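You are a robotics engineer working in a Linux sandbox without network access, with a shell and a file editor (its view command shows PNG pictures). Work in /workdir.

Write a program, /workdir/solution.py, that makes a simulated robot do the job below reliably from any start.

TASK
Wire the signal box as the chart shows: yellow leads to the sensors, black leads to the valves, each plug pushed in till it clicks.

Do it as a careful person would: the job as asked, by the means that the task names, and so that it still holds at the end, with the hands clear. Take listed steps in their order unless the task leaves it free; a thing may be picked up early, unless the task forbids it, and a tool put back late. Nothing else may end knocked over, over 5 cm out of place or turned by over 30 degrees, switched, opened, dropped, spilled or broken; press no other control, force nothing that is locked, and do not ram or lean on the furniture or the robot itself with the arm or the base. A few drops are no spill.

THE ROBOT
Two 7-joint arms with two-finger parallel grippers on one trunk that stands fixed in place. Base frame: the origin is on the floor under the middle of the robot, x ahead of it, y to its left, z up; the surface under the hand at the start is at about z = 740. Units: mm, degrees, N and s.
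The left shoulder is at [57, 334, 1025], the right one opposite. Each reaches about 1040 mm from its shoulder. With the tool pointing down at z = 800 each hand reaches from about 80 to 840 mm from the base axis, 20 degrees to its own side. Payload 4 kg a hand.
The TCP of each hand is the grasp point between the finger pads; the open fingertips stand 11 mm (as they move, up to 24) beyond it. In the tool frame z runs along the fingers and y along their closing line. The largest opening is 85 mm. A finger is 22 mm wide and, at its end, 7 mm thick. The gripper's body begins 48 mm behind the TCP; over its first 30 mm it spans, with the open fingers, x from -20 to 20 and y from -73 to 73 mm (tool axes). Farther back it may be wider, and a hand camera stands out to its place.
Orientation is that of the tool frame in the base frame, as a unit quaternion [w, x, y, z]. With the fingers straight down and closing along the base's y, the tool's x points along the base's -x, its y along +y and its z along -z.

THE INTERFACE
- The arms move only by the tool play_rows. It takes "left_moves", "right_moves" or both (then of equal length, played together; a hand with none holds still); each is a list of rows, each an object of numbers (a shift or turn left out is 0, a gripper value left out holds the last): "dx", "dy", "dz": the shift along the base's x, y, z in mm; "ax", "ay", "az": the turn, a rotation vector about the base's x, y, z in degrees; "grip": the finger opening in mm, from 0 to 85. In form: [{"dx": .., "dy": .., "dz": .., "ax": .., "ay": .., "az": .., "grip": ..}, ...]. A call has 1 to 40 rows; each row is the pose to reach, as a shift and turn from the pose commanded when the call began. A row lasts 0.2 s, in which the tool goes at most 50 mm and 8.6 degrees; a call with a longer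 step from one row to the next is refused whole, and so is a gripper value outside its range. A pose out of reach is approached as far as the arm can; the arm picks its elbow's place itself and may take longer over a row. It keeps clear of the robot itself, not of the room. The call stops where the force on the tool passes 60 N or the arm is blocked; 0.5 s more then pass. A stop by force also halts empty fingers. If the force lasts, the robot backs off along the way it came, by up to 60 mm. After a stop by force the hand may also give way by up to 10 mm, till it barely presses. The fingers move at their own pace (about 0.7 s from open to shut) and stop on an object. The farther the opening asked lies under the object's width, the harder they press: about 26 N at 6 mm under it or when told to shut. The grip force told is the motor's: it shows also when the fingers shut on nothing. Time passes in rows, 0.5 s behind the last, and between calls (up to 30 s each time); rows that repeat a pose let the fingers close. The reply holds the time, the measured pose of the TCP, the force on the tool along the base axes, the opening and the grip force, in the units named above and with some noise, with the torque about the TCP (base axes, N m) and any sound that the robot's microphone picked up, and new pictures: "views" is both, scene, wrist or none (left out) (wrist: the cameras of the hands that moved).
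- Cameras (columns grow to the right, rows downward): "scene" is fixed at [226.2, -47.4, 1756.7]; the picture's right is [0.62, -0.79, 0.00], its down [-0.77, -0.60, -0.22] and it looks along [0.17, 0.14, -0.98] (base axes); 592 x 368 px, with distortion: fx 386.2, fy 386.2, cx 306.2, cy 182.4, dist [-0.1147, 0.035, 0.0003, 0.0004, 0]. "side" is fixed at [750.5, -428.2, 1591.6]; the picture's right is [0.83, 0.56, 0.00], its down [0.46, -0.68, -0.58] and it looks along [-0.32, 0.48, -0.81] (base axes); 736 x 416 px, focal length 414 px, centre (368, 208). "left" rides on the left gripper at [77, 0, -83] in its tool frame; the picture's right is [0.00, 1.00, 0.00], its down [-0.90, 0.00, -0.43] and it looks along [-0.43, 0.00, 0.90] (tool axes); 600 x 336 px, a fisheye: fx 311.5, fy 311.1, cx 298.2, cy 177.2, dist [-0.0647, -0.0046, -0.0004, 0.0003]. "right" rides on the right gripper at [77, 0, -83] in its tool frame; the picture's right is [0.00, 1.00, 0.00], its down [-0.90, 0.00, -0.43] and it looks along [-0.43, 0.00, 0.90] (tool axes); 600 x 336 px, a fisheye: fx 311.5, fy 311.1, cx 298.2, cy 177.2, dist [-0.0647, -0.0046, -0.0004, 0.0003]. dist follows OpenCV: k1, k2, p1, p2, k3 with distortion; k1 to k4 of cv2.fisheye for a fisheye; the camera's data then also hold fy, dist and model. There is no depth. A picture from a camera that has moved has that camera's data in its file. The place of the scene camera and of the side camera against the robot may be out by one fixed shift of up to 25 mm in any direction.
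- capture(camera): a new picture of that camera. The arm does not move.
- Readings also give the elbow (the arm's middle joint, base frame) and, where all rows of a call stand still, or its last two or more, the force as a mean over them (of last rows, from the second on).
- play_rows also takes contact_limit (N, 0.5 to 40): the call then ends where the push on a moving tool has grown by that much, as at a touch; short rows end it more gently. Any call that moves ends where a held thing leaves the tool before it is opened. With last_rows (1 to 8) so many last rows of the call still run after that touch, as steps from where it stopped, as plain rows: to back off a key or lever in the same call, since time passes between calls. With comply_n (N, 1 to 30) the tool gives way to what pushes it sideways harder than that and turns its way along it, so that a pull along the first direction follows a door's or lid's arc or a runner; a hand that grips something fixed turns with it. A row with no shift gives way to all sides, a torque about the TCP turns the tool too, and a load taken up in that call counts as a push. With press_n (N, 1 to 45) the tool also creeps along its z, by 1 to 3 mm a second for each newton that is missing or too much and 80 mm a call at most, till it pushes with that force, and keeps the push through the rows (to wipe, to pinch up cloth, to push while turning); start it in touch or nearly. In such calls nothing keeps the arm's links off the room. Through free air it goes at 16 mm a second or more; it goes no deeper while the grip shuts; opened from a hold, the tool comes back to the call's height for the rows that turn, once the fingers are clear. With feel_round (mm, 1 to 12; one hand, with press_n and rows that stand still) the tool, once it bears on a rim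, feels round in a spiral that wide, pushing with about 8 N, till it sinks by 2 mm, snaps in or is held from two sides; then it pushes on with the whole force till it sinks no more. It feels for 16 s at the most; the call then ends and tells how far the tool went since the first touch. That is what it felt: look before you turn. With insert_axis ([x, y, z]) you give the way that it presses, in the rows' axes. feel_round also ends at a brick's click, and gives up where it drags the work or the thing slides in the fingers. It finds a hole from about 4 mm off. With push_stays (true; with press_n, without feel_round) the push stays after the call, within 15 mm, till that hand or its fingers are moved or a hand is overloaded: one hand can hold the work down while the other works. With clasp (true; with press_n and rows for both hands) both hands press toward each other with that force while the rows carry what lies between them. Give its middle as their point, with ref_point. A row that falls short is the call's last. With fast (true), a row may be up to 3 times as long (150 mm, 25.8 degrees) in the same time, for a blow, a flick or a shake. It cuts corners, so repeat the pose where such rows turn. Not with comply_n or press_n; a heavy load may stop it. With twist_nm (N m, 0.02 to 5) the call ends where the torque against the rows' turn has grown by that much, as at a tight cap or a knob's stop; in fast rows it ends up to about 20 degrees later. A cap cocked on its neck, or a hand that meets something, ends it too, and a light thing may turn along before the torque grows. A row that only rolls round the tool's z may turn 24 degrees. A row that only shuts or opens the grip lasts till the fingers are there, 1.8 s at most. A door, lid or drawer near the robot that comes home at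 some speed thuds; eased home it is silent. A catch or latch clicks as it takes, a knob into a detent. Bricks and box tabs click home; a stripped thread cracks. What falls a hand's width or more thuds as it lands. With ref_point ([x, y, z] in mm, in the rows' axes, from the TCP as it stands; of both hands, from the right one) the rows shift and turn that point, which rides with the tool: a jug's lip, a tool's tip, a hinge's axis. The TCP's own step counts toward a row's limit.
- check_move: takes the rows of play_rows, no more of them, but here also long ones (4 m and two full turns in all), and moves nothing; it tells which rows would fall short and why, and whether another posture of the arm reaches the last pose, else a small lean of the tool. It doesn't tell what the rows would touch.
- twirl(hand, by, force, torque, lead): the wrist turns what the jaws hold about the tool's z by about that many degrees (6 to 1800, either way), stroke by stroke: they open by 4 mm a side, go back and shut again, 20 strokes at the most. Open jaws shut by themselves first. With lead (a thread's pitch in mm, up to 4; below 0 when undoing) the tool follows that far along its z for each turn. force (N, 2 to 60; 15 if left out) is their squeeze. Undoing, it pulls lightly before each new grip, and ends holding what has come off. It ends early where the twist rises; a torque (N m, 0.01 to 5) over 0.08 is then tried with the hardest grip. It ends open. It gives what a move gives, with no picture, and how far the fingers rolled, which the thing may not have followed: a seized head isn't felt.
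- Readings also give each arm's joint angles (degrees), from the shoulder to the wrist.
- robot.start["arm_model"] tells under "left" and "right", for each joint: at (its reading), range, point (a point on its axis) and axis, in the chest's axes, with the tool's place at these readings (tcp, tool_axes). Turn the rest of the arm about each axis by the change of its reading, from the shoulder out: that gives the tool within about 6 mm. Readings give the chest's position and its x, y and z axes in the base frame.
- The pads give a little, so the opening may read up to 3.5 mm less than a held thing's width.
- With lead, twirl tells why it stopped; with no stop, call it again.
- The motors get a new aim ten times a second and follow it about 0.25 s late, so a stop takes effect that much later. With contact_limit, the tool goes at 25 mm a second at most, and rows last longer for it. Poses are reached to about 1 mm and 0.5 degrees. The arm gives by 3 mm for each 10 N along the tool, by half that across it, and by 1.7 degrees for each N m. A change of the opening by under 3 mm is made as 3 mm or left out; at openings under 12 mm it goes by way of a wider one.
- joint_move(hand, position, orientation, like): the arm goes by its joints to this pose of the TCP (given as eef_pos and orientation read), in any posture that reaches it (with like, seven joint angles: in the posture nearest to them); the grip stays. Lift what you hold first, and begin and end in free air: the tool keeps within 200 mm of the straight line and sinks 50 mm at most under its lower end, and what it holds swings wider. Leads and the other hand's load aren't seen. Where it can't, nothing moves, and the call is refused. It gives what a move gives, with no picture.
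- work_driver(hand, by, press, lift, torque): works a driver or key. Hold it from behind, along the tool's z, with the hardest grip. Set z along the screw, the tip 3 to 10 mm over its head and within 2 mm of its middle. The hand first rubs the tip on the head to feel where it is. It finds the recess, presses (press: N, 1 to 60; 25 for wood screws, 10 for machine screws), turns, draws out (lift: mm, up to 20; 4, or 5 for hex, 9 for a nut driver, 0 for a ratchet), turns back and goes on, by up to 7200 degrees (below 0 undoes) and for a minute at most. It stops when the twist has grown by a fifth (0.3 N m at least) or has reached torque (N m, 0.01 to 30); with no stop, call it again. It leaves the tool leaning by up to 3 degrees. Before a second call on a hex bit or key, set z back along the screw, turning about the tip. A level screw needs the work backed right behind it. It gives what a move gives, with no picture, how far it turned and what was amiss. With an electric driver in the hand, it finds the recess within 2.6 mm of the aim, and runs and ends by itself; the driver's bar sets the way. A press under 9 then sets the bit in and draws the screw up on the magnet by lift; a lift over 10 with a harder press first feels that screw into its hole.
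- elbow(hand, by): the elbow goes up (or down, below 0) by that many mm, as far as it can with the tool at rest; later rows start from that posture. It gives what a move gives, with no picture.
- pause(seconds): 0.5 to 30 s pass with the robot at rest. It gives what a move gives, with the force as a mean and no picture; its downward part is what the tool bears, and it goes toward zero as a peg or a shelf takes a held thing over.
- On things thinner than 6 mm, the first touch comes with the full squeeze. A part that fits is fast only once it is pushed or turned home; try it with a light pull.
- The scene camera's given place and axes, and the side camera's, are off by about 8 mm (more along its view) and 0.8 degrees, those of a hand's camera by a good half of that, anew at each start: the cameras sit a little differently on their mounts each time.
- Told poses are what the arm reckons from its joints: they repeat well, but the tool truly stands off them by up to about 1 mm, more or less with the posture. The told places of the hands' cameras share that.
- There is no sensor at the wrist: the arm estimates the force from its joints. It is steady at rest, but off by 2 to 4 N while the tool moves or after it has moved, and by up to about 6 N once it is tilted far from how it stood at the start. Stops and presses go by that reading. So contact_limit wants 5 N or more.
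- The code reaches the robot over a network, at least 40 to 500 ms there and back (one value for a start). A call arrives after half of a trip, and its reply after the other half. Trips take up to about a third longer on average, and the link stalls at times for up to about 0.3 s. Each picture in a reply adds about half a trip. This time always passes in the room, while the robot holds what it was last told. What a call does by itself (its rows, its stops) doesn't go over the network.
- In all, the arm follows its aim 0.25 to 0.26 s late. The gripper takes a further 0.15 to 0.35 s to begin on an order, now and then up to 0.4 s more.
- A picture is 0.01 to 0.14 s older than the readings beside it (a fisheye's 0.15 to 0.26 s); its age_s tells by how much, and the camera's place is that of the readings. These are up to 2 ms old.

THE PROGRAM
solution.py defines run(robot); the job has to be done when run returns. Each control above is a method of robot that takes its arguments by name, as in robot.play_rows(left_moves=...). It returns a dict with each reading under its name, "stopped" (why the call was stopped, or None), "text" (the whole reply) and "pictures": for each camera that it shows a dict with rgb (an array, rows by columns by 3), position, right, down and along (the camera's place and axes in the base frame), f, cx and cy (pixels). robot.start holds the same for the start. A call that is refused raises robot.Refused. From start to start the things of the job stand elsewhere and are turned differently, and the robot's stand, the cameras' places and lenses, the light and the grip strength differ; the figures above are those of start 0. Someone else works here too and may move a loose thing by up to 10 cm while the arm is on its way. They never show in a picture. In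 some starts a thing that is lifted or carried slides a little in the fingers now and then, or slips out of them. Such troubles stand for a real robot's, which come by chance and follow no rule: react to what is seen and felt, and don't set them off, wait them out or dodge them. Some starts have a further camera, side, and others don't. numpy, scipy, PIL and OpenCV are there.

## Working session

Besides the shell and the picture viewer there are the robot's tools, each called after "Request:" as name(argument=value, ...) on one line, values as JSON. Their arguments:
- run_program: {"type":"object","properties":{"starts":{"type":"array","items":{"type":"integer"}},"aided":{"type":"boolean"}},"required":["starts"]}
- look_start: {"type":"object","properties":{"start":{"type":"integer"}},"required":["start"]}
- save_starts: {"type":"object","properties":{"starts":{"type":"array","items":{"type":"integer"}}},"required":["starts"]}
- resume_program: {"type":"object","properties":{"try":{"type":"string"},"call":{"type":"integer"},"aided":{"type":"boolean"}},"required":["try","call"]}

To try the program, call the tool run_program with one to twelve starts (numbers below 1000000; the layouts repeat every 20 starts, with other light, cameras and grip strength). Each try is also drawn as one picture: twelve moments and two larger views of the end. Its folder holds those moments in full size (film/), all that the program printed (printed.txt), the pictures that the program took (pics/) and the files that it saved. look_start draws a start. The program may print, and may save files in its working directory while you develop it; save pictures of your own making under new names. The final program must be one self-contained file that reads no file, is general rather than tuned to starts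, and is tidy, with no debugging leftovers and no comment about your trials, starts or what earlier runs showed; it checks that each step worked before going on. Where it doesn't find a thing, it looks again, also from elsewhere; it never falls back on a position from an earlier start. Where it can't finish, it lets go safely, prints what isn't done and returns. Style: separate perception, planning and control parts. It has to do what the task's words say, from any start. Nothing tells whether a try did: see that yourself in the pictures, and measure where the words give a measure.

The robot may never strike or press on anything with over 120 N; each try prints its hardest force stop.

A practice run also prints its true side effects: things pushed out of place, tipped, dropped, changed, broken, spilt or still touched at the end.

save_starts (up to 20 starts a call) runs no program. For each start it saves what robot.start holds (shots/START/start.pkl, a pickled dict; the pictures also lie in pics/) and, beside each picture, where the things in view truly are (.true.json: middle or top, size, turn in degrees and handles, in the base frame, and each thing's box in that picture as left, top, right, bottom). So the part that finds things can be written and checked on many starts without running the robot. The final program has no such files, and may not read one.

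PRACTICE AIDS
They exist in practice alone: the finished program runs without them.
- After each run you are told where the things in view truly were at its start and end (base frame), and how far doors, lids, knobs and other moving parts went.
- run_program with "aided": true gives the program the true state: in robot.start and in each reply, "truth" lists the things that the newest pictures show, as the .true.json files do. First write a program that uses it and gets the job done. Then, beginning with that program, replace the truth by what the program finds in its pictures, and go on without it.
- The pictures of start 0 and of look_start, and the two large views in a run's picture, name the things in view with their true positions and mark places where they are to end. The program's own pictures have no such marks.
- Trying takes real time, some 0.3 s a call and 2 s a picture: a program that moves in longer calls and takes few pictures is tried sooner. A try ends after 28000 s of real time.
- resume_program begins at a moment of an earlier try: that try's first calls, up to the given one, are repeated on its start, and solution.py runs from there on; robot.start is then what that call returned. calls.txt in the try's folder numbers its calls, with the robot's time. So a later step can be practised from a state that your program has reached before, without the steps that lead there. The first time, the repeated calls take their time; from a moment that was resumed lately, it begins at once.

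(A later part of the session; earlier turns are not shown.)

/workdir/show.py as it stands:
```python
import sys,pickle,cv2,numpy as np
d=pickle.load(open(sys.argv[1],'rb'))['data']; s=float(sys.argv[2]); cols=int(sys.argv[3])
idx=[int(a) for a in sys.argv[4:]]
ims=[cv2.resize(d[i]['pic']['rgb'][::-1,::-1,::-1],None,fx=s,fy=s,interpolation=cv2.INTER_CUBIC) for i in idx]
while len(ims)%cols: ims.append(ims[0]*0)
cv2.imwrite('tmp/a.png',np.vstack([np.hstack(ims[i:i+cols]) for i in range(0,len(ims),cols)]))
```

View /workdir/tmp/a.png

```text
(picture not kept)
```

```bash
cd /workdir && df -h . | tail -1 && python show.py runs/006_start0/data.pkl 1.5 2 14 29 12 27 13 28 && cat runs/006_start0/calls.txt | head -5; ls runs/006_start0/pics | head; cat runs/006_start0/pics/$(ls runs/006_start0/pics | grep json | sed -n 6p)
```

```text
/dev/vda        252G  1.7G   80G   3% /
1 5.2 s play_rows
2 6.6 s play_rows
3 6.7 s capture
4 8.3 s play_rows
5 8.5 s capture
000_left.json
000_left.png
000_right.json
000_right.png
000_scene.json
000_scene.png
000_side.json
000_side.png
004_left.json
004_left.png
{"position": [192.7, 279.3, 1002.0], "right": [0.0022, 1.0, -0.0024], "down": [0.9039, -0.001, 0.4278], "along": [0.4278, -0.0031, -0.9039], "f": 311.5, "cx": 298.2, "cy": 177.2, "fy": 311.1, "dist": [-0.0647, -0.0046, -0.0004, 0.0003], "model": "fisheye", "age_s": 0.168}
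```

View /workdir/tmp/a.png

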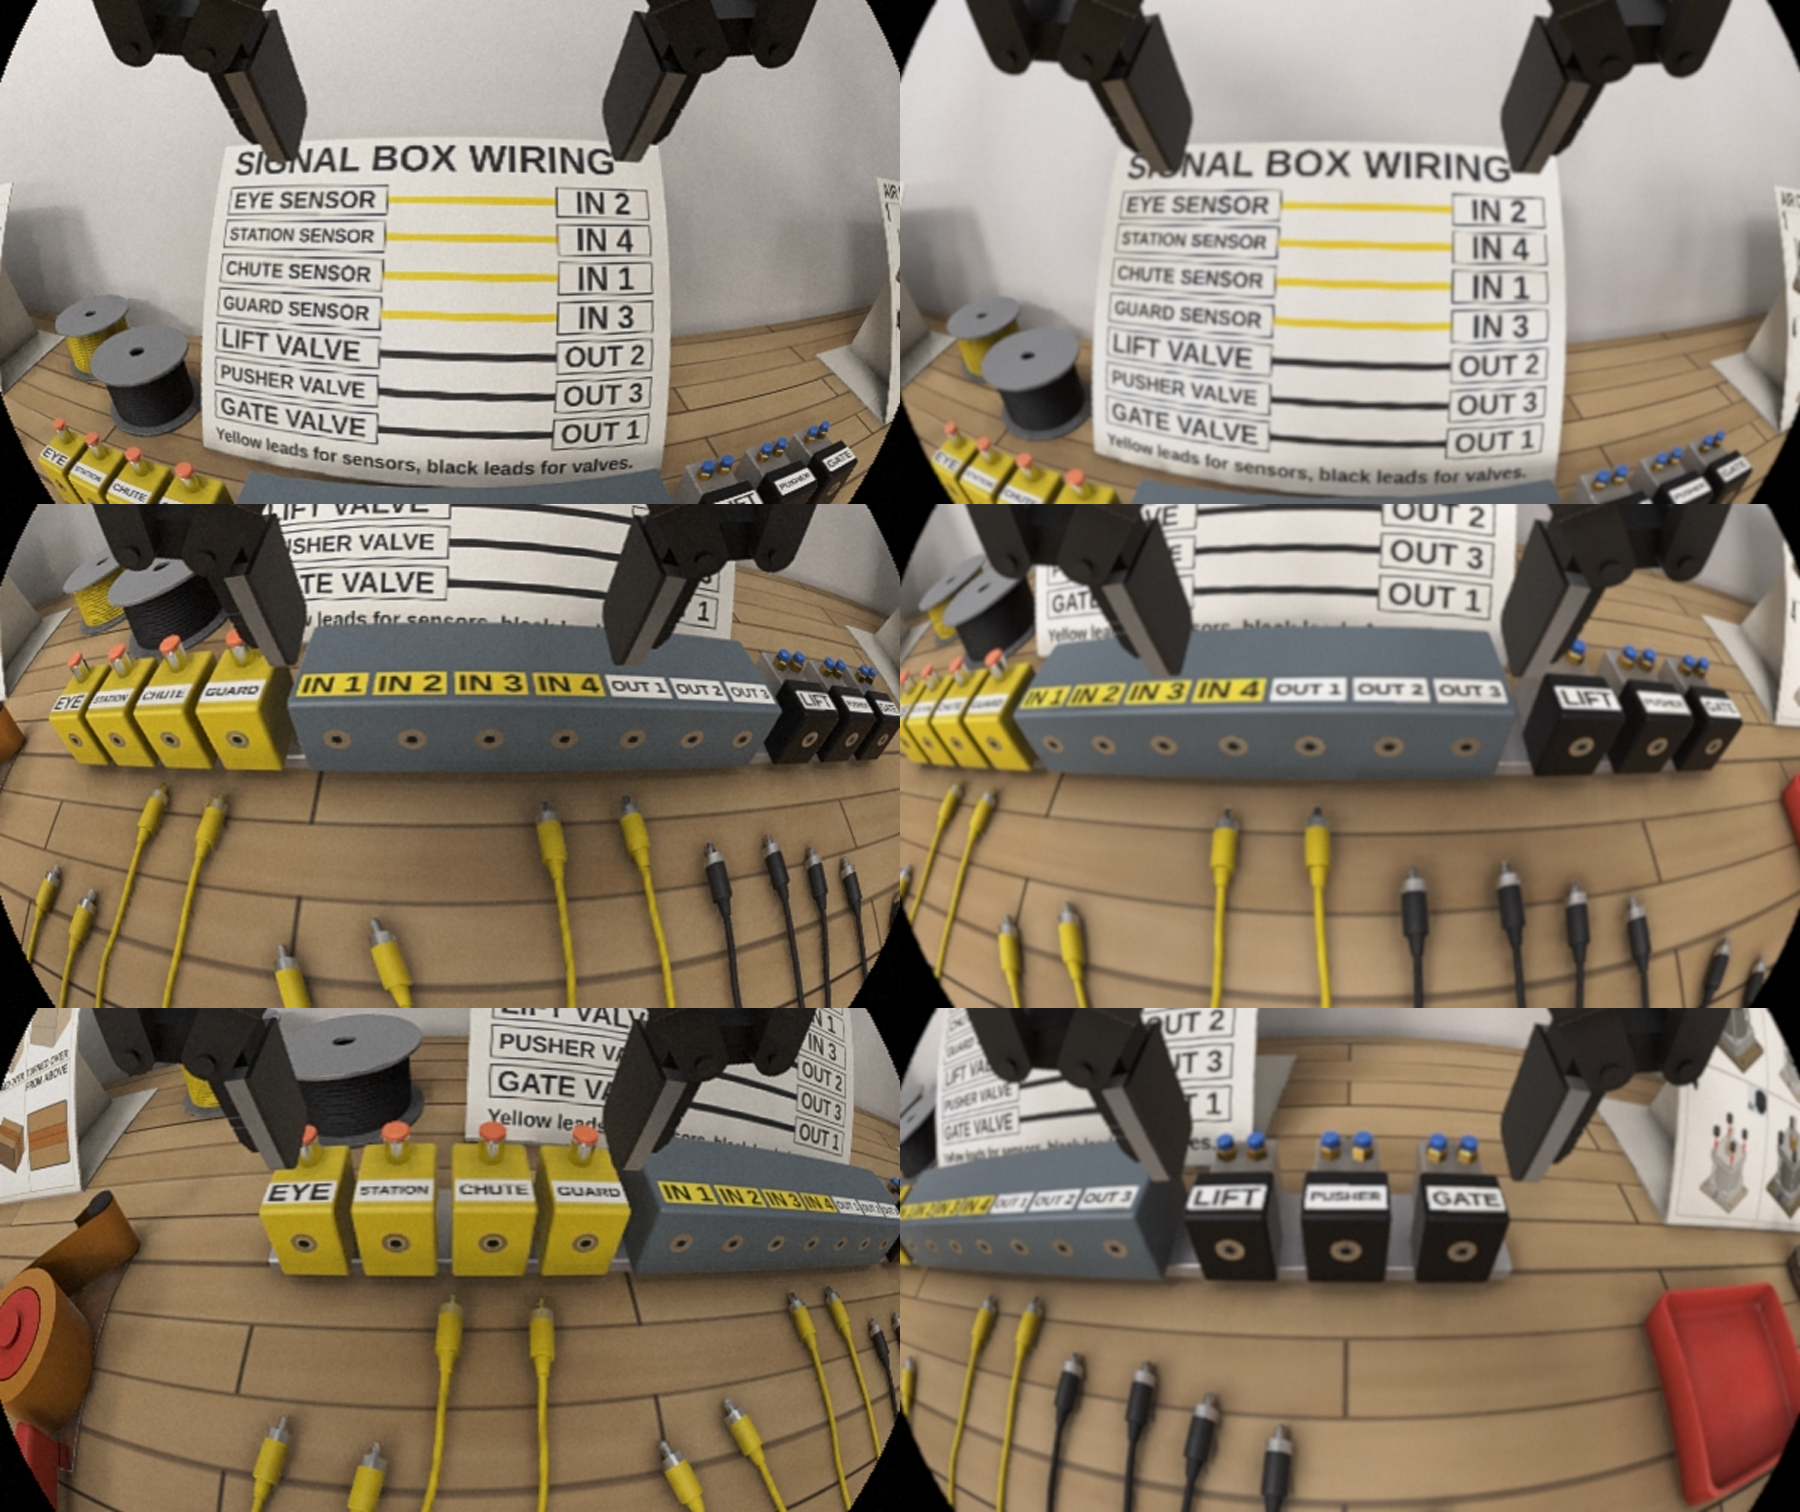

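```bash
mkdir -p /workdir/src && cd /workdir && cat > src/a_base.py <<'E'
"""Wires the signal box as its chart shows.

The hand cameras find the rail of sensors, box and valves, are calibrated on
its sockets, and read the chart. Then, plug by plug: survey the bench, trace
which plugs share a lead, pick one up, and push it in till it clicks.

Lengths are in mm, angles in degrees, forces in N. The file has four parts:
the models of the things, perception, planning and control.
"""
import itertools
from dataclasses import dataclass
from functools import cached_property, lru_cache

import cv2
import numpy as np
from scipy import ndimage, optimize
from scipy.spatial.transform import Rotation

# =============================================================================
# Models: the rail, the plugs and the gripper
# =============================================================================

HANDS = ("left", "right")
COLOURS = ("yellow", "black")
UP = np.array([0.0, 0.0, 1.0])

# Places of the sockets along the rail, to the left of the box's middle one.
SOCKETS = np.array([330, 280, 230, 180, 120, 80, 40, 0, -40, -80, -120, -190, -250, -310.0])
DEVICES = {"yellow": (0, 1, 2, 3), "black": (11, 12, 13)}
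PORTS = {"yellow": (4, 5, 6, 7), "black": (8, 9, 10)}
BENCH_Z = 740.0
SOCKET_HEIGHT = 42.0        # over the bench
RAIL_TOP = 23.0             # over the sockets

# A plug is measured along its axis from the middle of its barrel.
BARREL_RADIUS = 6.5
BARREL_END = 11.5
COLLAR_END = 17.5
PIN_END = 26.5
BOOT_END = -21.5
CABLE_RADIUS = 2.2
CABLE_LENGTH = 415.0


def unit(vector):
    return vector / np.linalg.norm(vector, axis=-1, keepdims=True)


def wrap(angle):
    return (angle + 180.0) % 360.0 - 180.0


def frame(yaw=0.0, pitch=0.0, roll=0.0):
    """Axes (ahead, left, up) as columns; a positive pitch raises the first."""
    return Rotation.from_euler("ZYX", [yaw, -pitch, roll], degrees=True).as_matrix()


def tool_frame(yaw=0.0, pitch=0.0, roll=0.0):
    """Axes of a tool that points down, its camera behind it; pitch swings it ahead."""
    return frame(yaw, pitch, roll) @ np.diag([-1.0, 1.0, -1.0])


def fingertip(opening):
    """How far the fingertips stand beyond the TCP."""
    return 24.3 - 13.3 * (opening / 85.0) ** 2.6


def finger_hulls(opening):
    """Corners of convex hulls round the fingers and their links, in tool axes."""
    tip, half = fingertip(opening), opening / 2
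    pad = ((half, tip), (half + 7.5, tip), (half, tip - 38), (half + 15, tip - 20), (half + 15, tip - 38))
    links = ((half + 1, tip - 37), (half + 13, tip - 37), (half + 32, tip - 46),
             (half + 34, tip - 58), (12, -75), (42, -75))
    return [np.array([(x, side * y, z) for x in (-reach, reach) for y, z in outline])
            for side in (1, -1) for reach, outline in ((11, pad), (19, links))]


@dataclass
class Rail:
    """The row of sockets. Its own axes: ahead (into them), left, up from the middle one."""
    origin: np.ndarray
    yaw: float

    @cached_property
    def axes(self):
        return frame(self.yaw)

    @property
    def bench(self):
        return self.origin[2] - SOCKET_HEIGHT

    def point(self, ahead, left, up=0.0):
        return self.origin + np.stack(np.broadcast_arrays(ahead, left, up), -1) @ self.axes.T

    def local(self, points):
        return (points - self.origin) @ self.axes

    def socket(self, index):
        return self.point(0.0, SOCKETS[index])

    def seated(self, index):
        """The plug as it sits in that socket."""
        return Plug(self.point(-COLLAR_END, SOCKETS[index]), self.yaw, socket=index)


@dataclass(eq=False)
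class Plug:
    centre: np.ndarray
    yaw: float
    pitch: float = 0.0
    score: float = 1.0
    socket: int = None

    @cached_property
    def axes(self):
        return frame(self.yaw, self.pitch)

    def point(self, ahead, left=0.0, up=0.0):
        return self.centre + np.stack(np.broadcast_arrays(ahead, left, up), -1) @ self.axes.T


@dataclass(frozen=True)
class Wire:
    """One row of the chart."""
    colour: str
    sockets: tuple


E
cat > src/b_view.py <<'E'
# =============================================================================
# Perception
# =============================================================================

class View:
    """A picture of a hand camera, with the hand's pose when it was taken.

    mount holds the camera's turn against its told axes (a rotation vector)
    and its place from the TCP, in those axes.
    """

    def __init__(self, picture, tcp, tool, opening, mount):
        self.rgb = picture["rgb"].astype(np.float32)
        self.focal = np.array([picture["f"], picture.get("fy", picture["f"])])
        self.middle = np.array([picture["cx"], picture["cy"]])
        self.lens = np.asarray(picture["dist"], float)
        self.told_axes = np.array([picture[key] for key in ("right", "down", "along")], float)
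        self.tcp, self.tool, self.opening = tcp, tool, opening
        self.place(mount)

    def place(self, mount):
        self.axes = Rotation.from_rotvec(mount[:3]).as_matrix() @ self.told_axes
        self.position = self.tcp + mount[3:] @ self.told_axes

    def project(self, points):
        seen = (points - self.position) @ self.axes.T
        across = np.hypot(seen[..., 0], seen[..., 1]) + 1e-9
        angle = np.minimum(np.arctan2(across, seen[..., 2]), 1.5)
        radius = angle * np.polyval([*self.lens[::-1], 1.0], angle ** 2)
        return seen[..., :2] * (radius / across)[..., None] * self.focal + self.middle

    def sample(self, layer, points):
        """Values of a layer of this picture at points in the room (two or more axes of them)."""
        pixels = self.project(points).astype(np.float32)
        values = cv2.remap(layer, pixels.reshape(-1, pixels.shape[-2], 2), None, cv2.INTER_LINEAR)
        return values.reshape(pixels.shape[:-1] + layer.shape[2:])

    @cached_property
    def clear(self):
        """1 where the picture shows the room, 0 on the fingers and round the rim."""
        rows, columns = np.indices(self.rgb.shape[:2])
        inside = np.hypot(columns - self.middle[0], rows - self.middle[1]) < 0.92 * self.focal[0]
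        inside[:2] = inside[-2:] = inside[:, :2] = inside[:, -2:] = False
        mask = inside.astype(np.uint8)
        for hull in finger_hulls(self.opening):
            pixels = self.project(self.tcp + hull @ self.tool.T).round().astype(np.int32)
            cv2.fillConvexPoly(mask, cv2.convexHull(pixels), 0)
        return cv2.erode(mask, np.ones((3, 3), np.uint8)).astype(np.float32)


def locate_rail(views):
    """Finds the rail roughly by the pattern of its top; gives it and the match (up to 1)."""
    def features(image):
        red, green, blue = np.log(np.moveaxis(image, -1, 0) + 12)
        return np.dstack([(red + green + blue) / 3, 2 * (green - blue), 2 * (red - green)])

    cell, deepest, leftmost = 2.0, 66.0, 356.0
    ahead, left = np.meshgrid(np.arange(deepest, 0, -cell), np.arange(leftmost, -336, -cell), indexing="ij")
    pattern = np.zeros(ahead.shape + (3,), np.float32)
    pattern[(abs(left) < 141) & (ahead < 64)] = (90, 100, 112)
    for index, place in enumerate(SOCKETS):
        off = abs(left - place)
        if index in DEVICES["yellow"]:
            pattern[(off < 20) & (ahead < 32)] = (190, 165, 40)
        if index in DEVICES["black"]:
            pattern[(off < 20) & (ahead < 30)] = (30, 30, 30)
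        label = (170, 150, 45) if index in PORTS["yellow"] else (180, 178, 172)
        pattern[(off < 18.5) & (ahead > 4) & (ahead < 20)] = label
    known = (pattern[..., 0] > 0).astype(np.float32)

    height = BENCH_Z + SOCKET_HEIGHT
    x, y = np.meshgrid(np.arange(950, 400, -cell), np.arange(640, -640, -cell), indexing="ij")
    best, match = None, -1.0
    for yaw in np.arange(-15, 15.1, 1.5):
        plane = np.dstack([x, y, np.full_like(x, height + RAIL_TOP)]) @ frame(yaw).T
        nearest = np.argmin([abs(plane[..., 1] - view.position[1]) for view in views], 0)
        top = np.choose(nearest[..., None], [view.sample(view.rgb, plane) for view in views])
        scores = cv2.matchTemplate(features(top), features(pattern), cv2.TM_CCOEFF_NORMED, mask=known)
        scores[~(abs(scores) <= 1)] = -1
        at = np.unravel_index(scores.argmax(), scores.shape)
        if scores[at] > match:
            best = Rail(frame(yaw) @ [x[at] - deepest, y[at] - leftmost, height], yaw)
            match = scores[at]
    return best, match


def find_socket(view, rail, index, search):
    """Where an empty socket is seen on the rail's face, within search of its place, or None."""
    cell, radii = 0.5, (-1.0, 3.0, 4.0, 7.5, 10.2)      # hole, steel rim, brass ring, housing
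    span = np.arange(-10.5, 10.51, cell)
    distance = np.hypot(*np.meshgrid(span, span))
    zones = [np.clip((distance - inner) / cell + 0.5, 0, 1) * np.clip((outer - distance) / cell + 0.5, 0, 1)
             for inner, outer in zip(radii, radii[1:])]
    margin = len(span) // 2

    def mean(image, zone):
        return cv2.filter2D(image, -1, zone / zone.sum())[margin:-margin, margin:-margin]

    steps = np.arange(-10.5 - search, 10.51 + search, cell)
    left, up = np.meshgrid(steps, steps)
    face = np.sqrt(view.sample(view.rgb, rail.point(0.0, SOCKETS[index] + left, up)))
    whole = sum(zones)
    overall = mean(face, whole)
    means = [mean(face, zone) for zone in zones]
    variance = mean((face ** 2).sum(-1), whole) - (overall ** 2).sum(-1)
    explained = sum(zone.sum() * ((m - overall) ** 2).sum(-1) for zone, m in zip(zones, means))
    fit = explained / whole.sum() / (variance + 0.02) * (means[2].sum(-1) > means[0].sum(-1) + 1)
    row, column = np.unravel_index(fit.argmax(), fit.shape)
    if fit[row, column] < 0.55 or not (0 < row < len(fit) - 1 and 0 < column < len(fit) - 1):
        return None

    def summit(at, before, peak, after):
        return (at + 0.5 * (before - after) / (before - 2 * peak + after - 1e-9)) * cell - search

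    return rail.point(0.0, SOCKETS[index] + summit(column, *fit[row, column - 1:column + 2]),
                      summit(row, *fit[row - 1:row + 2, column]))


def sockets_in_sight(view, rail):
    places = rail.point(0.0, SOCKETS)
    rays = rail.local(places) - rail.local(view.position)
    distance = np.linalg.norm(rays, axis=1)
    unhidden = view.sample(view.clear, places[None])[0] > 0.99
    return np.flatnonzero(unhidden & (distance < 330) & (rays[:, 0] > 0.4 * distance))


def calibrate(views, rail, mount):
    """Fits a camera's mount and the rail's place to the sockets seen in its views.

    Gives the rail, the mount and the number of sightings that agree with them.
    """
    def apply(values):
        for view in views:
            view.place(values[4:])
        return Rail(values[:3], values[3])

    def errors(values):
        fitted = apply(values)
        misses = [view.project(fitted.point(0.0, SOCKETS[indices])) - pixels
                  for view, indices, pixels in sightings]
        doubt = (values[4:] - mount) / np.repeat([0.03, 15.0], 3)
        return np.concatenate([miss.ravel() for miss in misses] + [doubt])

    values = np.array([*rail.origin, rail.yaw, *mount])
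    for search in (14, 5, 2):
        guess, sightings = apply(values), []
        for view in views:
            found = {index: find_socket(view, guess, index, search) for index in sockets_in_sight(view, guess)}
            found = {index: place for index, place in found.items() if place is not None}
            if found:
                sightings.append((view, list(found), view.project(np.array(list(found.values())))))
        if len(sightings) < 3:
            return rail, mount, 0
        values = optimize.least_squares(errors, values, loss="soft_l1", f_scale=0.7, x_scale="jac").x
    misses = np.linalg.norm(errors(values)[:-6].reshape(-1, 2), axis=1)
    return apply(values), values[4:], int((misses < 1.2).sum())


E
cat > dev.py <<'E'
import sys, glob, types, pickle, numpy as np, cv2
def load():
    src=''.join(open(f).read() for f in sorted(glob.glob('/workdir/src/[a-y]_*.py')))
    open('/workdir/main.py','w').write(src.rstrip()+'\n')
    import importlib, main
    return main
M=load()
from scipy.spatial.transform import Rotation as Rot
def qR(q): return Rot.from_quat([q[1],q[2],q[3],q[0]]).as_matrix()
def mount0(start,h):
    p=start['pictures'][h]; A=np.array([p['right'],p['down'],p['along']])
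    return np.array([0,0,0,*(A@(np.array(p['position'])-start[h+'_eef_pos']))])
def dataset(s):
    d=pickle.load(open(f'/workdir/runs/006_start{s}/data.pkl','rb')); st=pickle.load(open(f'/workdir/shots/{s}/start.pkl','rb'))
    m={h:mount0(st,h) for h in M.HANDS}
    rail,sc=M.locate_rail([M.View(st['pictures'][h],np.array(st[h+'_eef_pos']),qR(st[h+'_orientation']),85,m[h]) for h in M.HANDS])
    V=[M.View(x['pic'],np.array(x['pos']),qR(x['quat']),85,m[x['hand']]) for x in d['data']]
    rails={}
    for h in M.HANDS:
        r,mm,n=M.calibrate([v for v,x in zip(V,d['data']) if x['hand']==h and x['tag'] in('cal','label')],rail,m[h])
        rails[h]=r
        for v,x in zip(V,d['data']):
            if x['hand']==h: v.place(mm)
        print(s,h,round(float(sc),2),n,np.round(r.origin,2),round(r.yaw,2),np.round(np.degrees(mm[:3]),2),np.round(mm[3:]-m[h][3:],2))
    return V,rails,d['data']
E
cat > t1.py <<'E'
from dev import *
out=[]
for s in (0,4,9,12):
    V,rails,D=dataset(s)
    pickle.dump((V,rails,D),open(f'tmp/ds{s}.pkl','wb'))
    for k,h in((14,'left'),):
        r=rails[h]; lean=np.radians(18)
        up,left=np.meshgrid(np.arange(330,-20,-.7),np.arange(260,-260,-.7),indexing='ij')
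        out.append(V[k].sample(V[k].rgb,r.point(110+up*np.sin(lean),left,-42+up*np.cos(lean)))[...,::-1])
cv2.imwrite('tmp/a.png',np.vstack([np.hstack(out[:2]),np.hstack(out[2:])]))
E
time python t1.py
```

```text
0 left 0.83 61 [580.81  -9.88 783.19] 0.14 [0.2  0.11 0.01] [ 1.73 -0.14 -5.08]
0 right 0.83 62 [581.17  -9.28 782.29] 0.06 [0.4  0.42 0.37] [0.1  2.9  0.03]
4 left 0.57 70 [730.7  -59.09 782.42] -0.01 [ 0.15 -0.02 -0.22] [-0.14 -1.31 -1.95]
4 right 0.57 63 [730.37 -58.79 782.52] 0.14 [-0.21 -0.5   0.39] [ 4.44 -8.14 -0.33]
9 left 0.74 51 [ 678.55 -107.93  780.6 ] -0.13 [-0.35  0.03 -0.13] [ 4.73  0.18 -7.45]
9 right 0.74 60 [ 681.21 -108.95  782.12] 0.05 [-0.26  0.16  0.06] [4.53 5.95 2.88]
12 left 0.81 67 [580.62 -10.28 782.5 ] 0.09 [-0.05 -0.49 -0.05] [-0.02  0.92  3.5 ]
12 right 0.81 61 [581.19 -10.13 781.41] -0.01 [ 0.1   0.6  -0.08] [-1.61  6.01 -0.68][ WARN:0@32.964] global loadsave.cpp:1063 imwrite_ Unsupported depth image for selected encoder is fallbacked to CV_8U.

real	0m33.379s
user	0m32.632s
sys	0m1.124s
```

View /workdir/tmp/a.png

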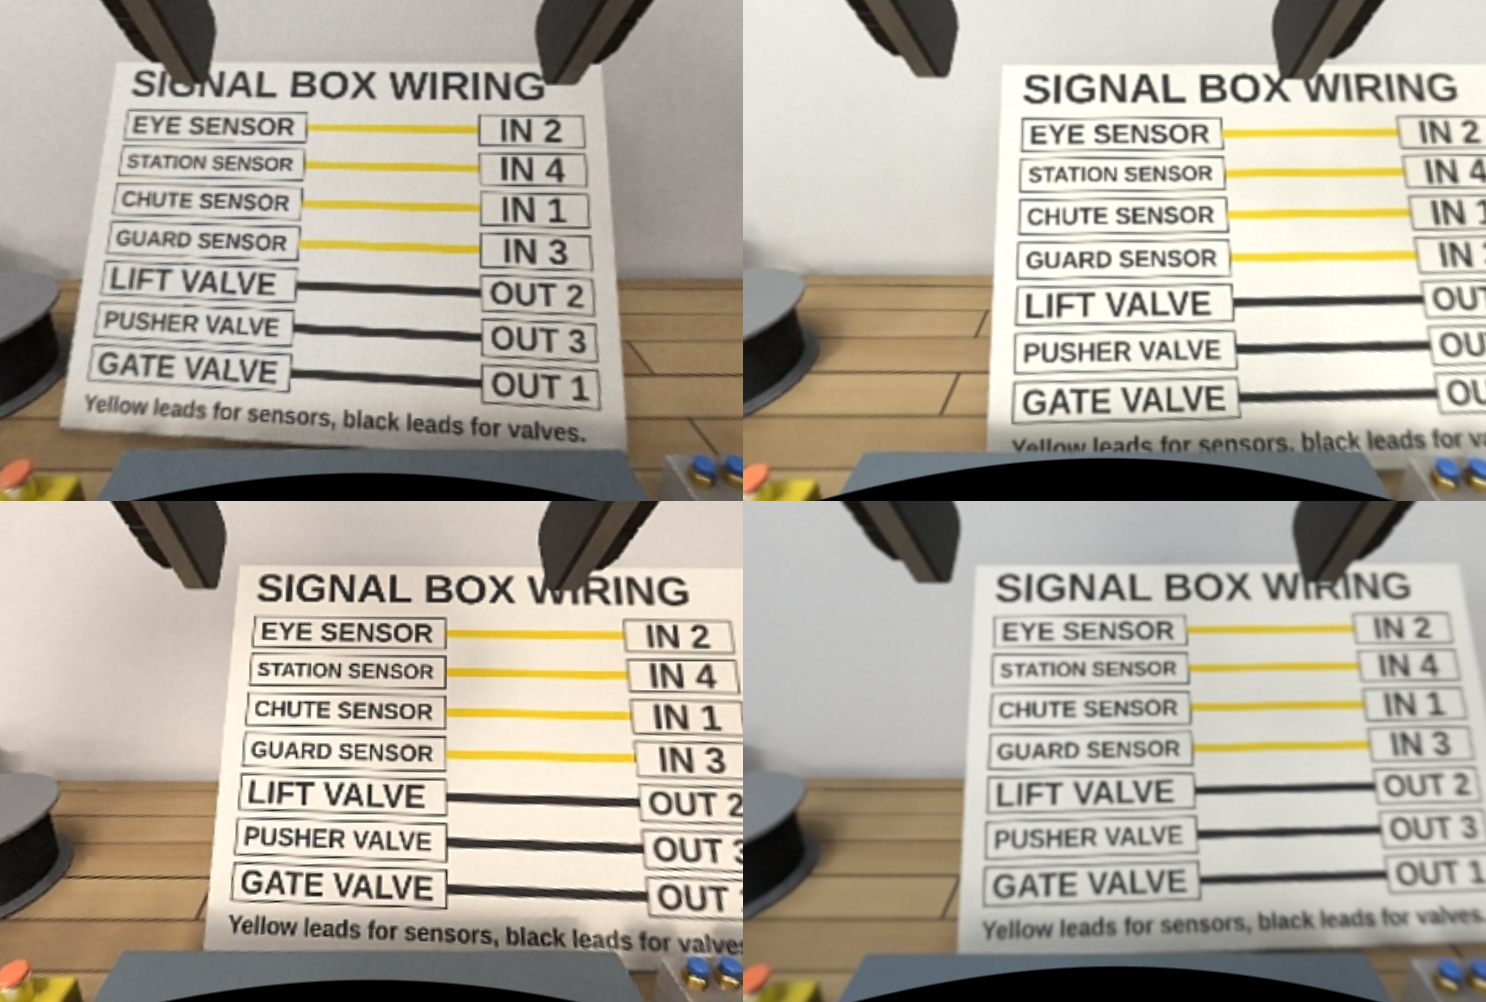

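```bash
cd /workdir && cat > src/c_chart.py <<'E'
def ink(channel, shape):
    """How dark the strokes narrower than shape are against their paper (0 to 1), and that paper."""
    paper = cv2.morphologyEx(channel, cv2.MORPH_CLOSE, np.ones(shape, np.uint8))
    return 1 - (channel + 1) / (paper + 1), paper


def chart_rows(view, rail):
    """Each row of the chart as (colour of its line, writing at its left, writing at its right)."""
    up, left = np.meshgrid(np.arange(340, -20, -1.0), np.arange(420, -420, -1.0), indexing="ij")
    board = rail.point(110 + 0.25 * up, left, up - SOCKET_HEIGHT)
    sheet = view.sample(view.rgb, board)
    strokes, paper = ink(sheet[..., 2], (13, 1))
    bars = (strokes > 0.45) & (paper > 0.6 * np.percentile(paper, 90)) & (view.sample(view.clear, board) > 0.5)
    bars = cv2.morphologyEx(bars.astype(np.uint8), cv2.MORPH_OPEN, np.ones((2, 21), np.uint8))
    labels, count = ndimage.label(bars)
    lines = []
    for label in range(1, count + 1):
        rows, columns = np.nonzero(labels == label)
        ends = np.array([columns.min(), columns.max()])
        if 80 < np.ptp(ends) < 200 and len(rows) > 2.5 * np.ptp(ends):
            red, _, blue = sheet[rows, columns].mean(0)
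            bright = red > 0.6 * paper[rows, columns].mean() and red > 1.5 * blue
            lines.append((np.c_[ends, np.polyval(np.polyfit(columns, rows, 1), ends)],
                          "yellow" if bright else "black"))
    if lines:
        usual = np.median([ends[:, 0] for ends, _ in lines], 0)
        lines = [line for line in lines if abs(line[0][:, 0] - usual).max() < 25]
    if len(lines) < 4:
        return []
    lines.sort(key=lambda line: line[0][0, 1])
    pitch, begin, end, width = 44, 220, 410, 540
    upright = np.array([[(begin, pitch * (row + 0.5)), (end, pitch * (row + 0.5))] for row in range(len(lines))])
    warp, _ = cv2.findHomography(np.vstack([ends for ends, _ in lines]), np.vstack(upright))
    writing, _ = ink(cv2.warpPerspective(sheet[..., 0], warp, (width, pitch * len(lines))), (15, 15))
    return [(colour, strip[:, :begin], strip[:, end:])
            for (_, colour), strip in zip(lines, np.split(writing, len(lines)))]


def socket_name(views, rail, index):
    """The writing on a socket's label, from the view that faces it best; None if it is hidden."""
    ahead, left = np.meshgrid(np.arange(24, 0, -0.3), np.arange(22, -22, -0.3), indexing="ij")
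    top = rail.point(ahead, SOCKETS[index] + left, RAIL_TOP)
    label = (abs(left) < 17.6) & (abs(ahead - 12) < 7)
    usable = [view for view in views if view.sample(view.clear, top)[label].min() > 0.5]
    if not usable:
        return None
    rays = np.array([view.position - top.mean((0, 1)) for view in usable])
    view = usable[np.argmax(rays[:, 2] / np.linalg.norm(rays, axis=1) ** 3)]
    writing = ink(view.sample(view.rgb, top)[..., 0], (15, 15))[0] * label
    rows, columns = np.nonzero(writing >= 0.55 * writing.max())
    return writing[rows.min() - 2:rows.max() + 3, columns.min() - 2:columns.max() + 3]


def likeness(word, strip):
    """The best match of a word, at any size, within a strip of writing."""
    best = 0.0
    for height, stretch in itertools.product(range(14, 33), (0.84, 0.92, 1.0, 1.08, 1.17)):
        width = round(word.shape[1] * height / word.shape[0] * stretch)
        if width < strip.shape[1]:
            scaled = cv2.resize(word, (width, height), interpolation=cv2.INTER_AREA)
            best = max(best, cv2.matchTemplate(strip, scaled, cv2.TM_CCOEFF_NORMED).max())
    return best


def read_chart(chart_view, label_views, rail):
    """The wires that the chart asks for, and by how much that reading beats the next best."""
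    rows = chart_rows(chart_view, rail)
    names = [socket_name(label_views, rail, index) for index in range(len(SOCKETS))]
    wires, margin = [], np.inf
    for colour in COLOURS:
        own = [row for row in rows if row[0] == colour]
        if len(own) != len(DEVICES[colour]) or any(name is None for name in names):
            return [], 0.0
        columns = []
        for side, sockets in ((1, DEVICES[colour]), (2, PORTS[colour])):
            table = [{index: likeness(names[index], row[side]) for index in sockets} for row in own]
            ranked = sorted((sum(entry[index] for entry, index in zip(table, order)), order)
                            for order in itertools.permutations(sockets))
            columns.append(ranked[-1][1])
            margin = min(margin, ranked[-1][0] - ranked[-2][0])
        wires += [Wire(colour, tuple(sorted(pair))) for pair in zip(*columns)]
    return wires, margin


E
cat > t2.py <<'E'
from dev import *
import time
out=[]
for s in (0,4,9,12):
    V,rails,D=pickle.load(open(f'tmp/ds{s}.pkl','rb'))
    L=[V[k] for k in(12,13,27,28)]
    for k,h in((14,'left'),(29,'right')):
        t=time.time()
        w,m=M.read_chart(V[k],L,rails[h]); print(s,h,[x.sockets for x in w],round(float(m),3),round(time.time()-t,1))
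    rows=M.chart_rows(V[k],rails[h]); im=np.zeros((330,700),np.float32)
    for i,r in enumerate(rows): im[44*i:44*i+44,:350]=np.hstack(r[1:])
    for i in range(14):
        n=M.socket_name(L,rails[h],i); im[47*(i%7):47*(i%7)+n.shape[0],380+150*(i//7):380+150*(i//7)+n.shape[1]]=n[:330-47*(i%7)]
    out.append(255-im*300)
cv2.imwrite('tmp/a.png',np.clip(np.vstack([np.hstack(out[:2]),np.hstack(out[2:])]),0,255).astype(np.uint8))
E
time python t2.py
```

```text
0 left [(0, 5), (1, 7), (2, 4), (3, 6), (9, 11), (10, 12), (8, 13)] 0.02 1.9
0 right [(0, 5), (1, 7), (2, 4), (3, 6), (9, 11), (10, 12), (8, 13)] 0.048 2.4
4 left [(0, 5), (1, 7), (2, 4), (3, 6), (9, 11), (10, 12), (8, 13)] 0.068 2.3
4 right [(0, 5), (1, 7), (2, 4), (3, 6), (9, 11), (10, 12), (8, 13)] 0.052 1.9
9 left [(0, 5), (1, 7), (2, 4), (3, 6), (10, 11), (9, 13), (8, 12)] 0.02 1.8
9 right [(0, 5), (1, 7), (2, 4), (3, 6), (9, 11), (10, 12), (8, 13)] 0.109 1.4
12 left [(0, 5), (1, 7), (2, 4), (3, 6), (9, 11), (10, 12), (8, 13)] 0.037 1.7
12 right [(0, 5), (1, 7), (2, 4), (3, 6), (9, 11), (10, 12), (8, 13)] 0.06 1.7
real	0m16.628s
user	0m16.373s
sys	0m0.481s
```

View /workdir/tmp/a.png

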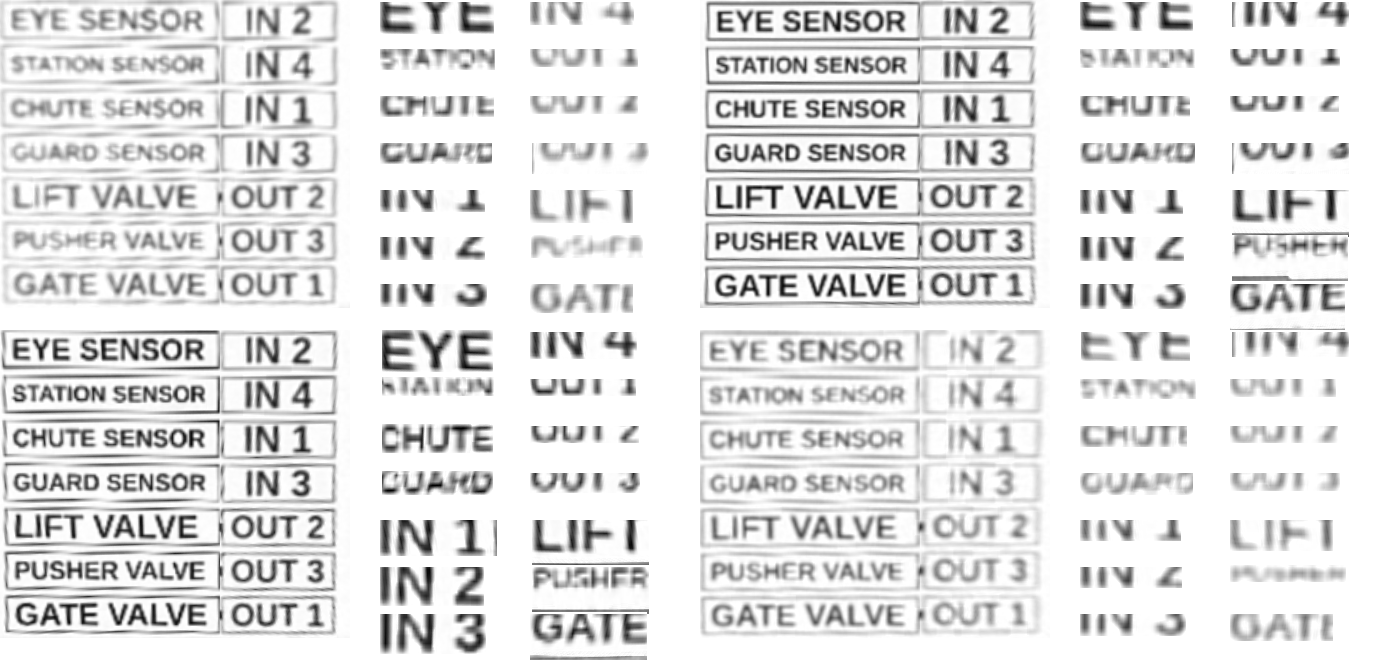

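```bash
cd /workdir && cat > t3.py <<'E'
from dev import *
out=[]
V,rails,D=pickle.load(open('tmp/ds4.pkl','rb'))
for k,h,c in((13,'left',250),(8,'left',250),(12,'left',60),(3,'left',60),(27,'right',-60),(28,'right',-250),(19,'right',-250)):
    a,l=np.meshgrid(np.arange(34,-8,-.25),np.arange(c+120,c-120,-.25),indexing='ij')
    im=V[k].sample(V[k].rgb,rails[h].point(a,l,23))[...,::-1].copy()
    for q in (0,10,20): cv2.line(im,(0,int((34-q)*4)),(960,int((34-q)*4)),(0,0,255),1)
    out.append(im)
cv2.imwrite('tmp/a.png',np.vstack(out).astype(np.uint8))
E
python t3.py
```

```text
(no output)
```

View /workdir/tmp/a.png

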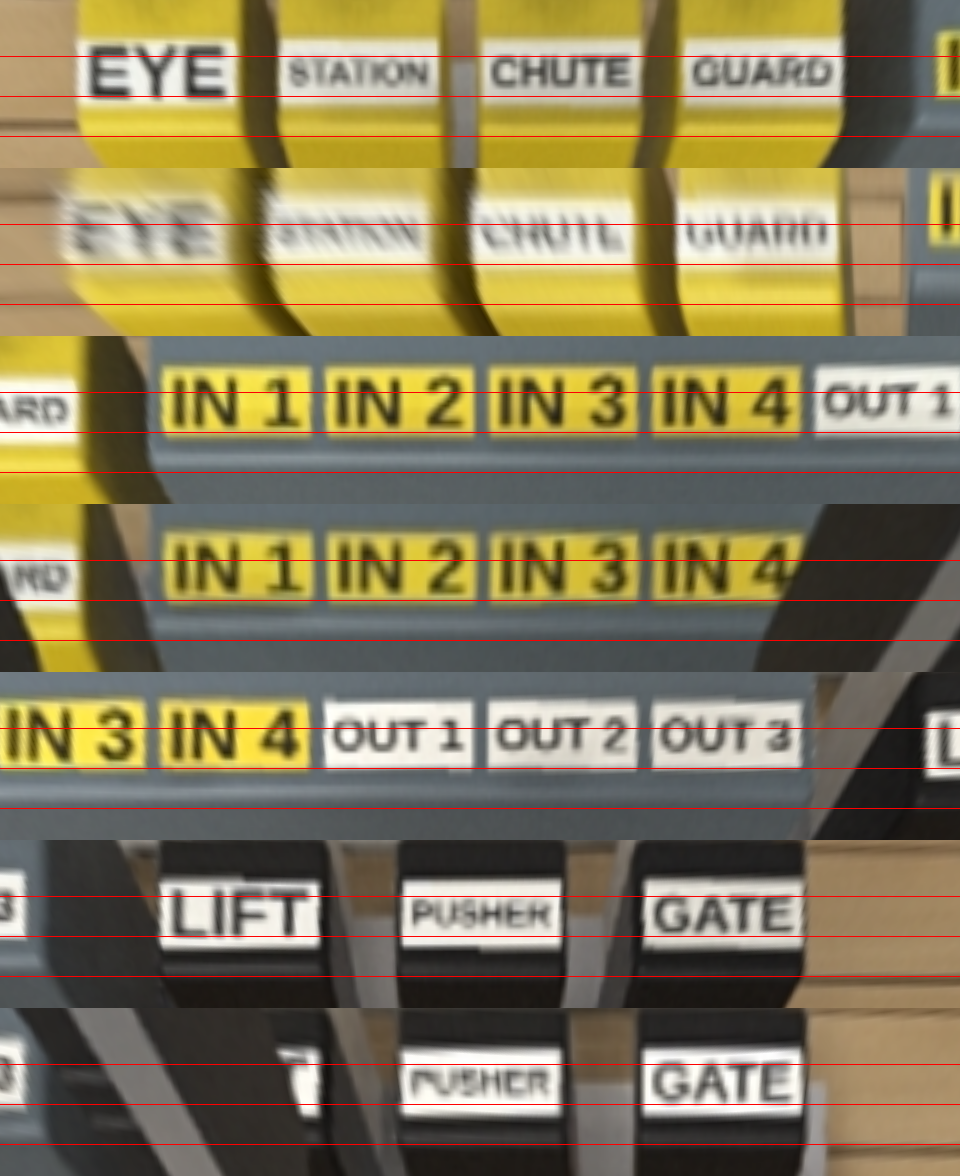

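```bash
cd /workdir && sed -i 's/RAIL_TOP = 23.0 /RAIL_TOP = 24.5 /' src/a_base.py && sed -i 's/np.arange(24, 0, -0.3), np.arange(22, -22, -0.3)/np.arange(28, 2, -0.3), np.arange(22, -22, -0.3)/; s/(abs(left) < 17.6) \& (abs(ahead - 12) < 7)/(abs(left) < 17.8) \& (abs(ahead - 15) < 8.5)/' src/c_chart.py && sed -i 's/(ahead > 4) \& (ahead < 20)/(ahead > 7) \& (ahead < 24)/' src/b_view.py && python t2.py
```

```text
0 left [(0, 5), (1, 7), (2, 4), (3, 6), (9, 11), (10, 12), (8, 13)] 0.027 2.4
0 right [(0, 5), (1, 7), (2, 4), (3, 6), (9, 11), (10, 12), (8, 13)] 0.032 2.4
4 left [(0, 5), (1, 7), (2, 4), (3, 6), (9, 11), (10, 12), (8, 13)] 0.06 1.9
4 right [(0, 5), (1, 7), (2, 4), (3, 6), (9, 11), (10, 12), (8, 13)] 0.065 1.9
9 left [(0, 5), (1, 7), (2, 4), (3, 6), (9, 11), (8, 12), (10, 13)] 0.006 1.6
9 right [(0, 5), (1, 7), (2, 4), (3, 6), (9, 11), (10, 12), (8, 13)] 0.089 2.0
12 left [(0, 5), (1, 7), (2, 4), (3, 6), (9, 11), (10, 12), (8, 13)] 0.038 1.8
12 right [(0, 5), (1, 7), (2, 4), (3, 6), (9, 11), (10, 12), (8, 13)] 0.036 1.6
```

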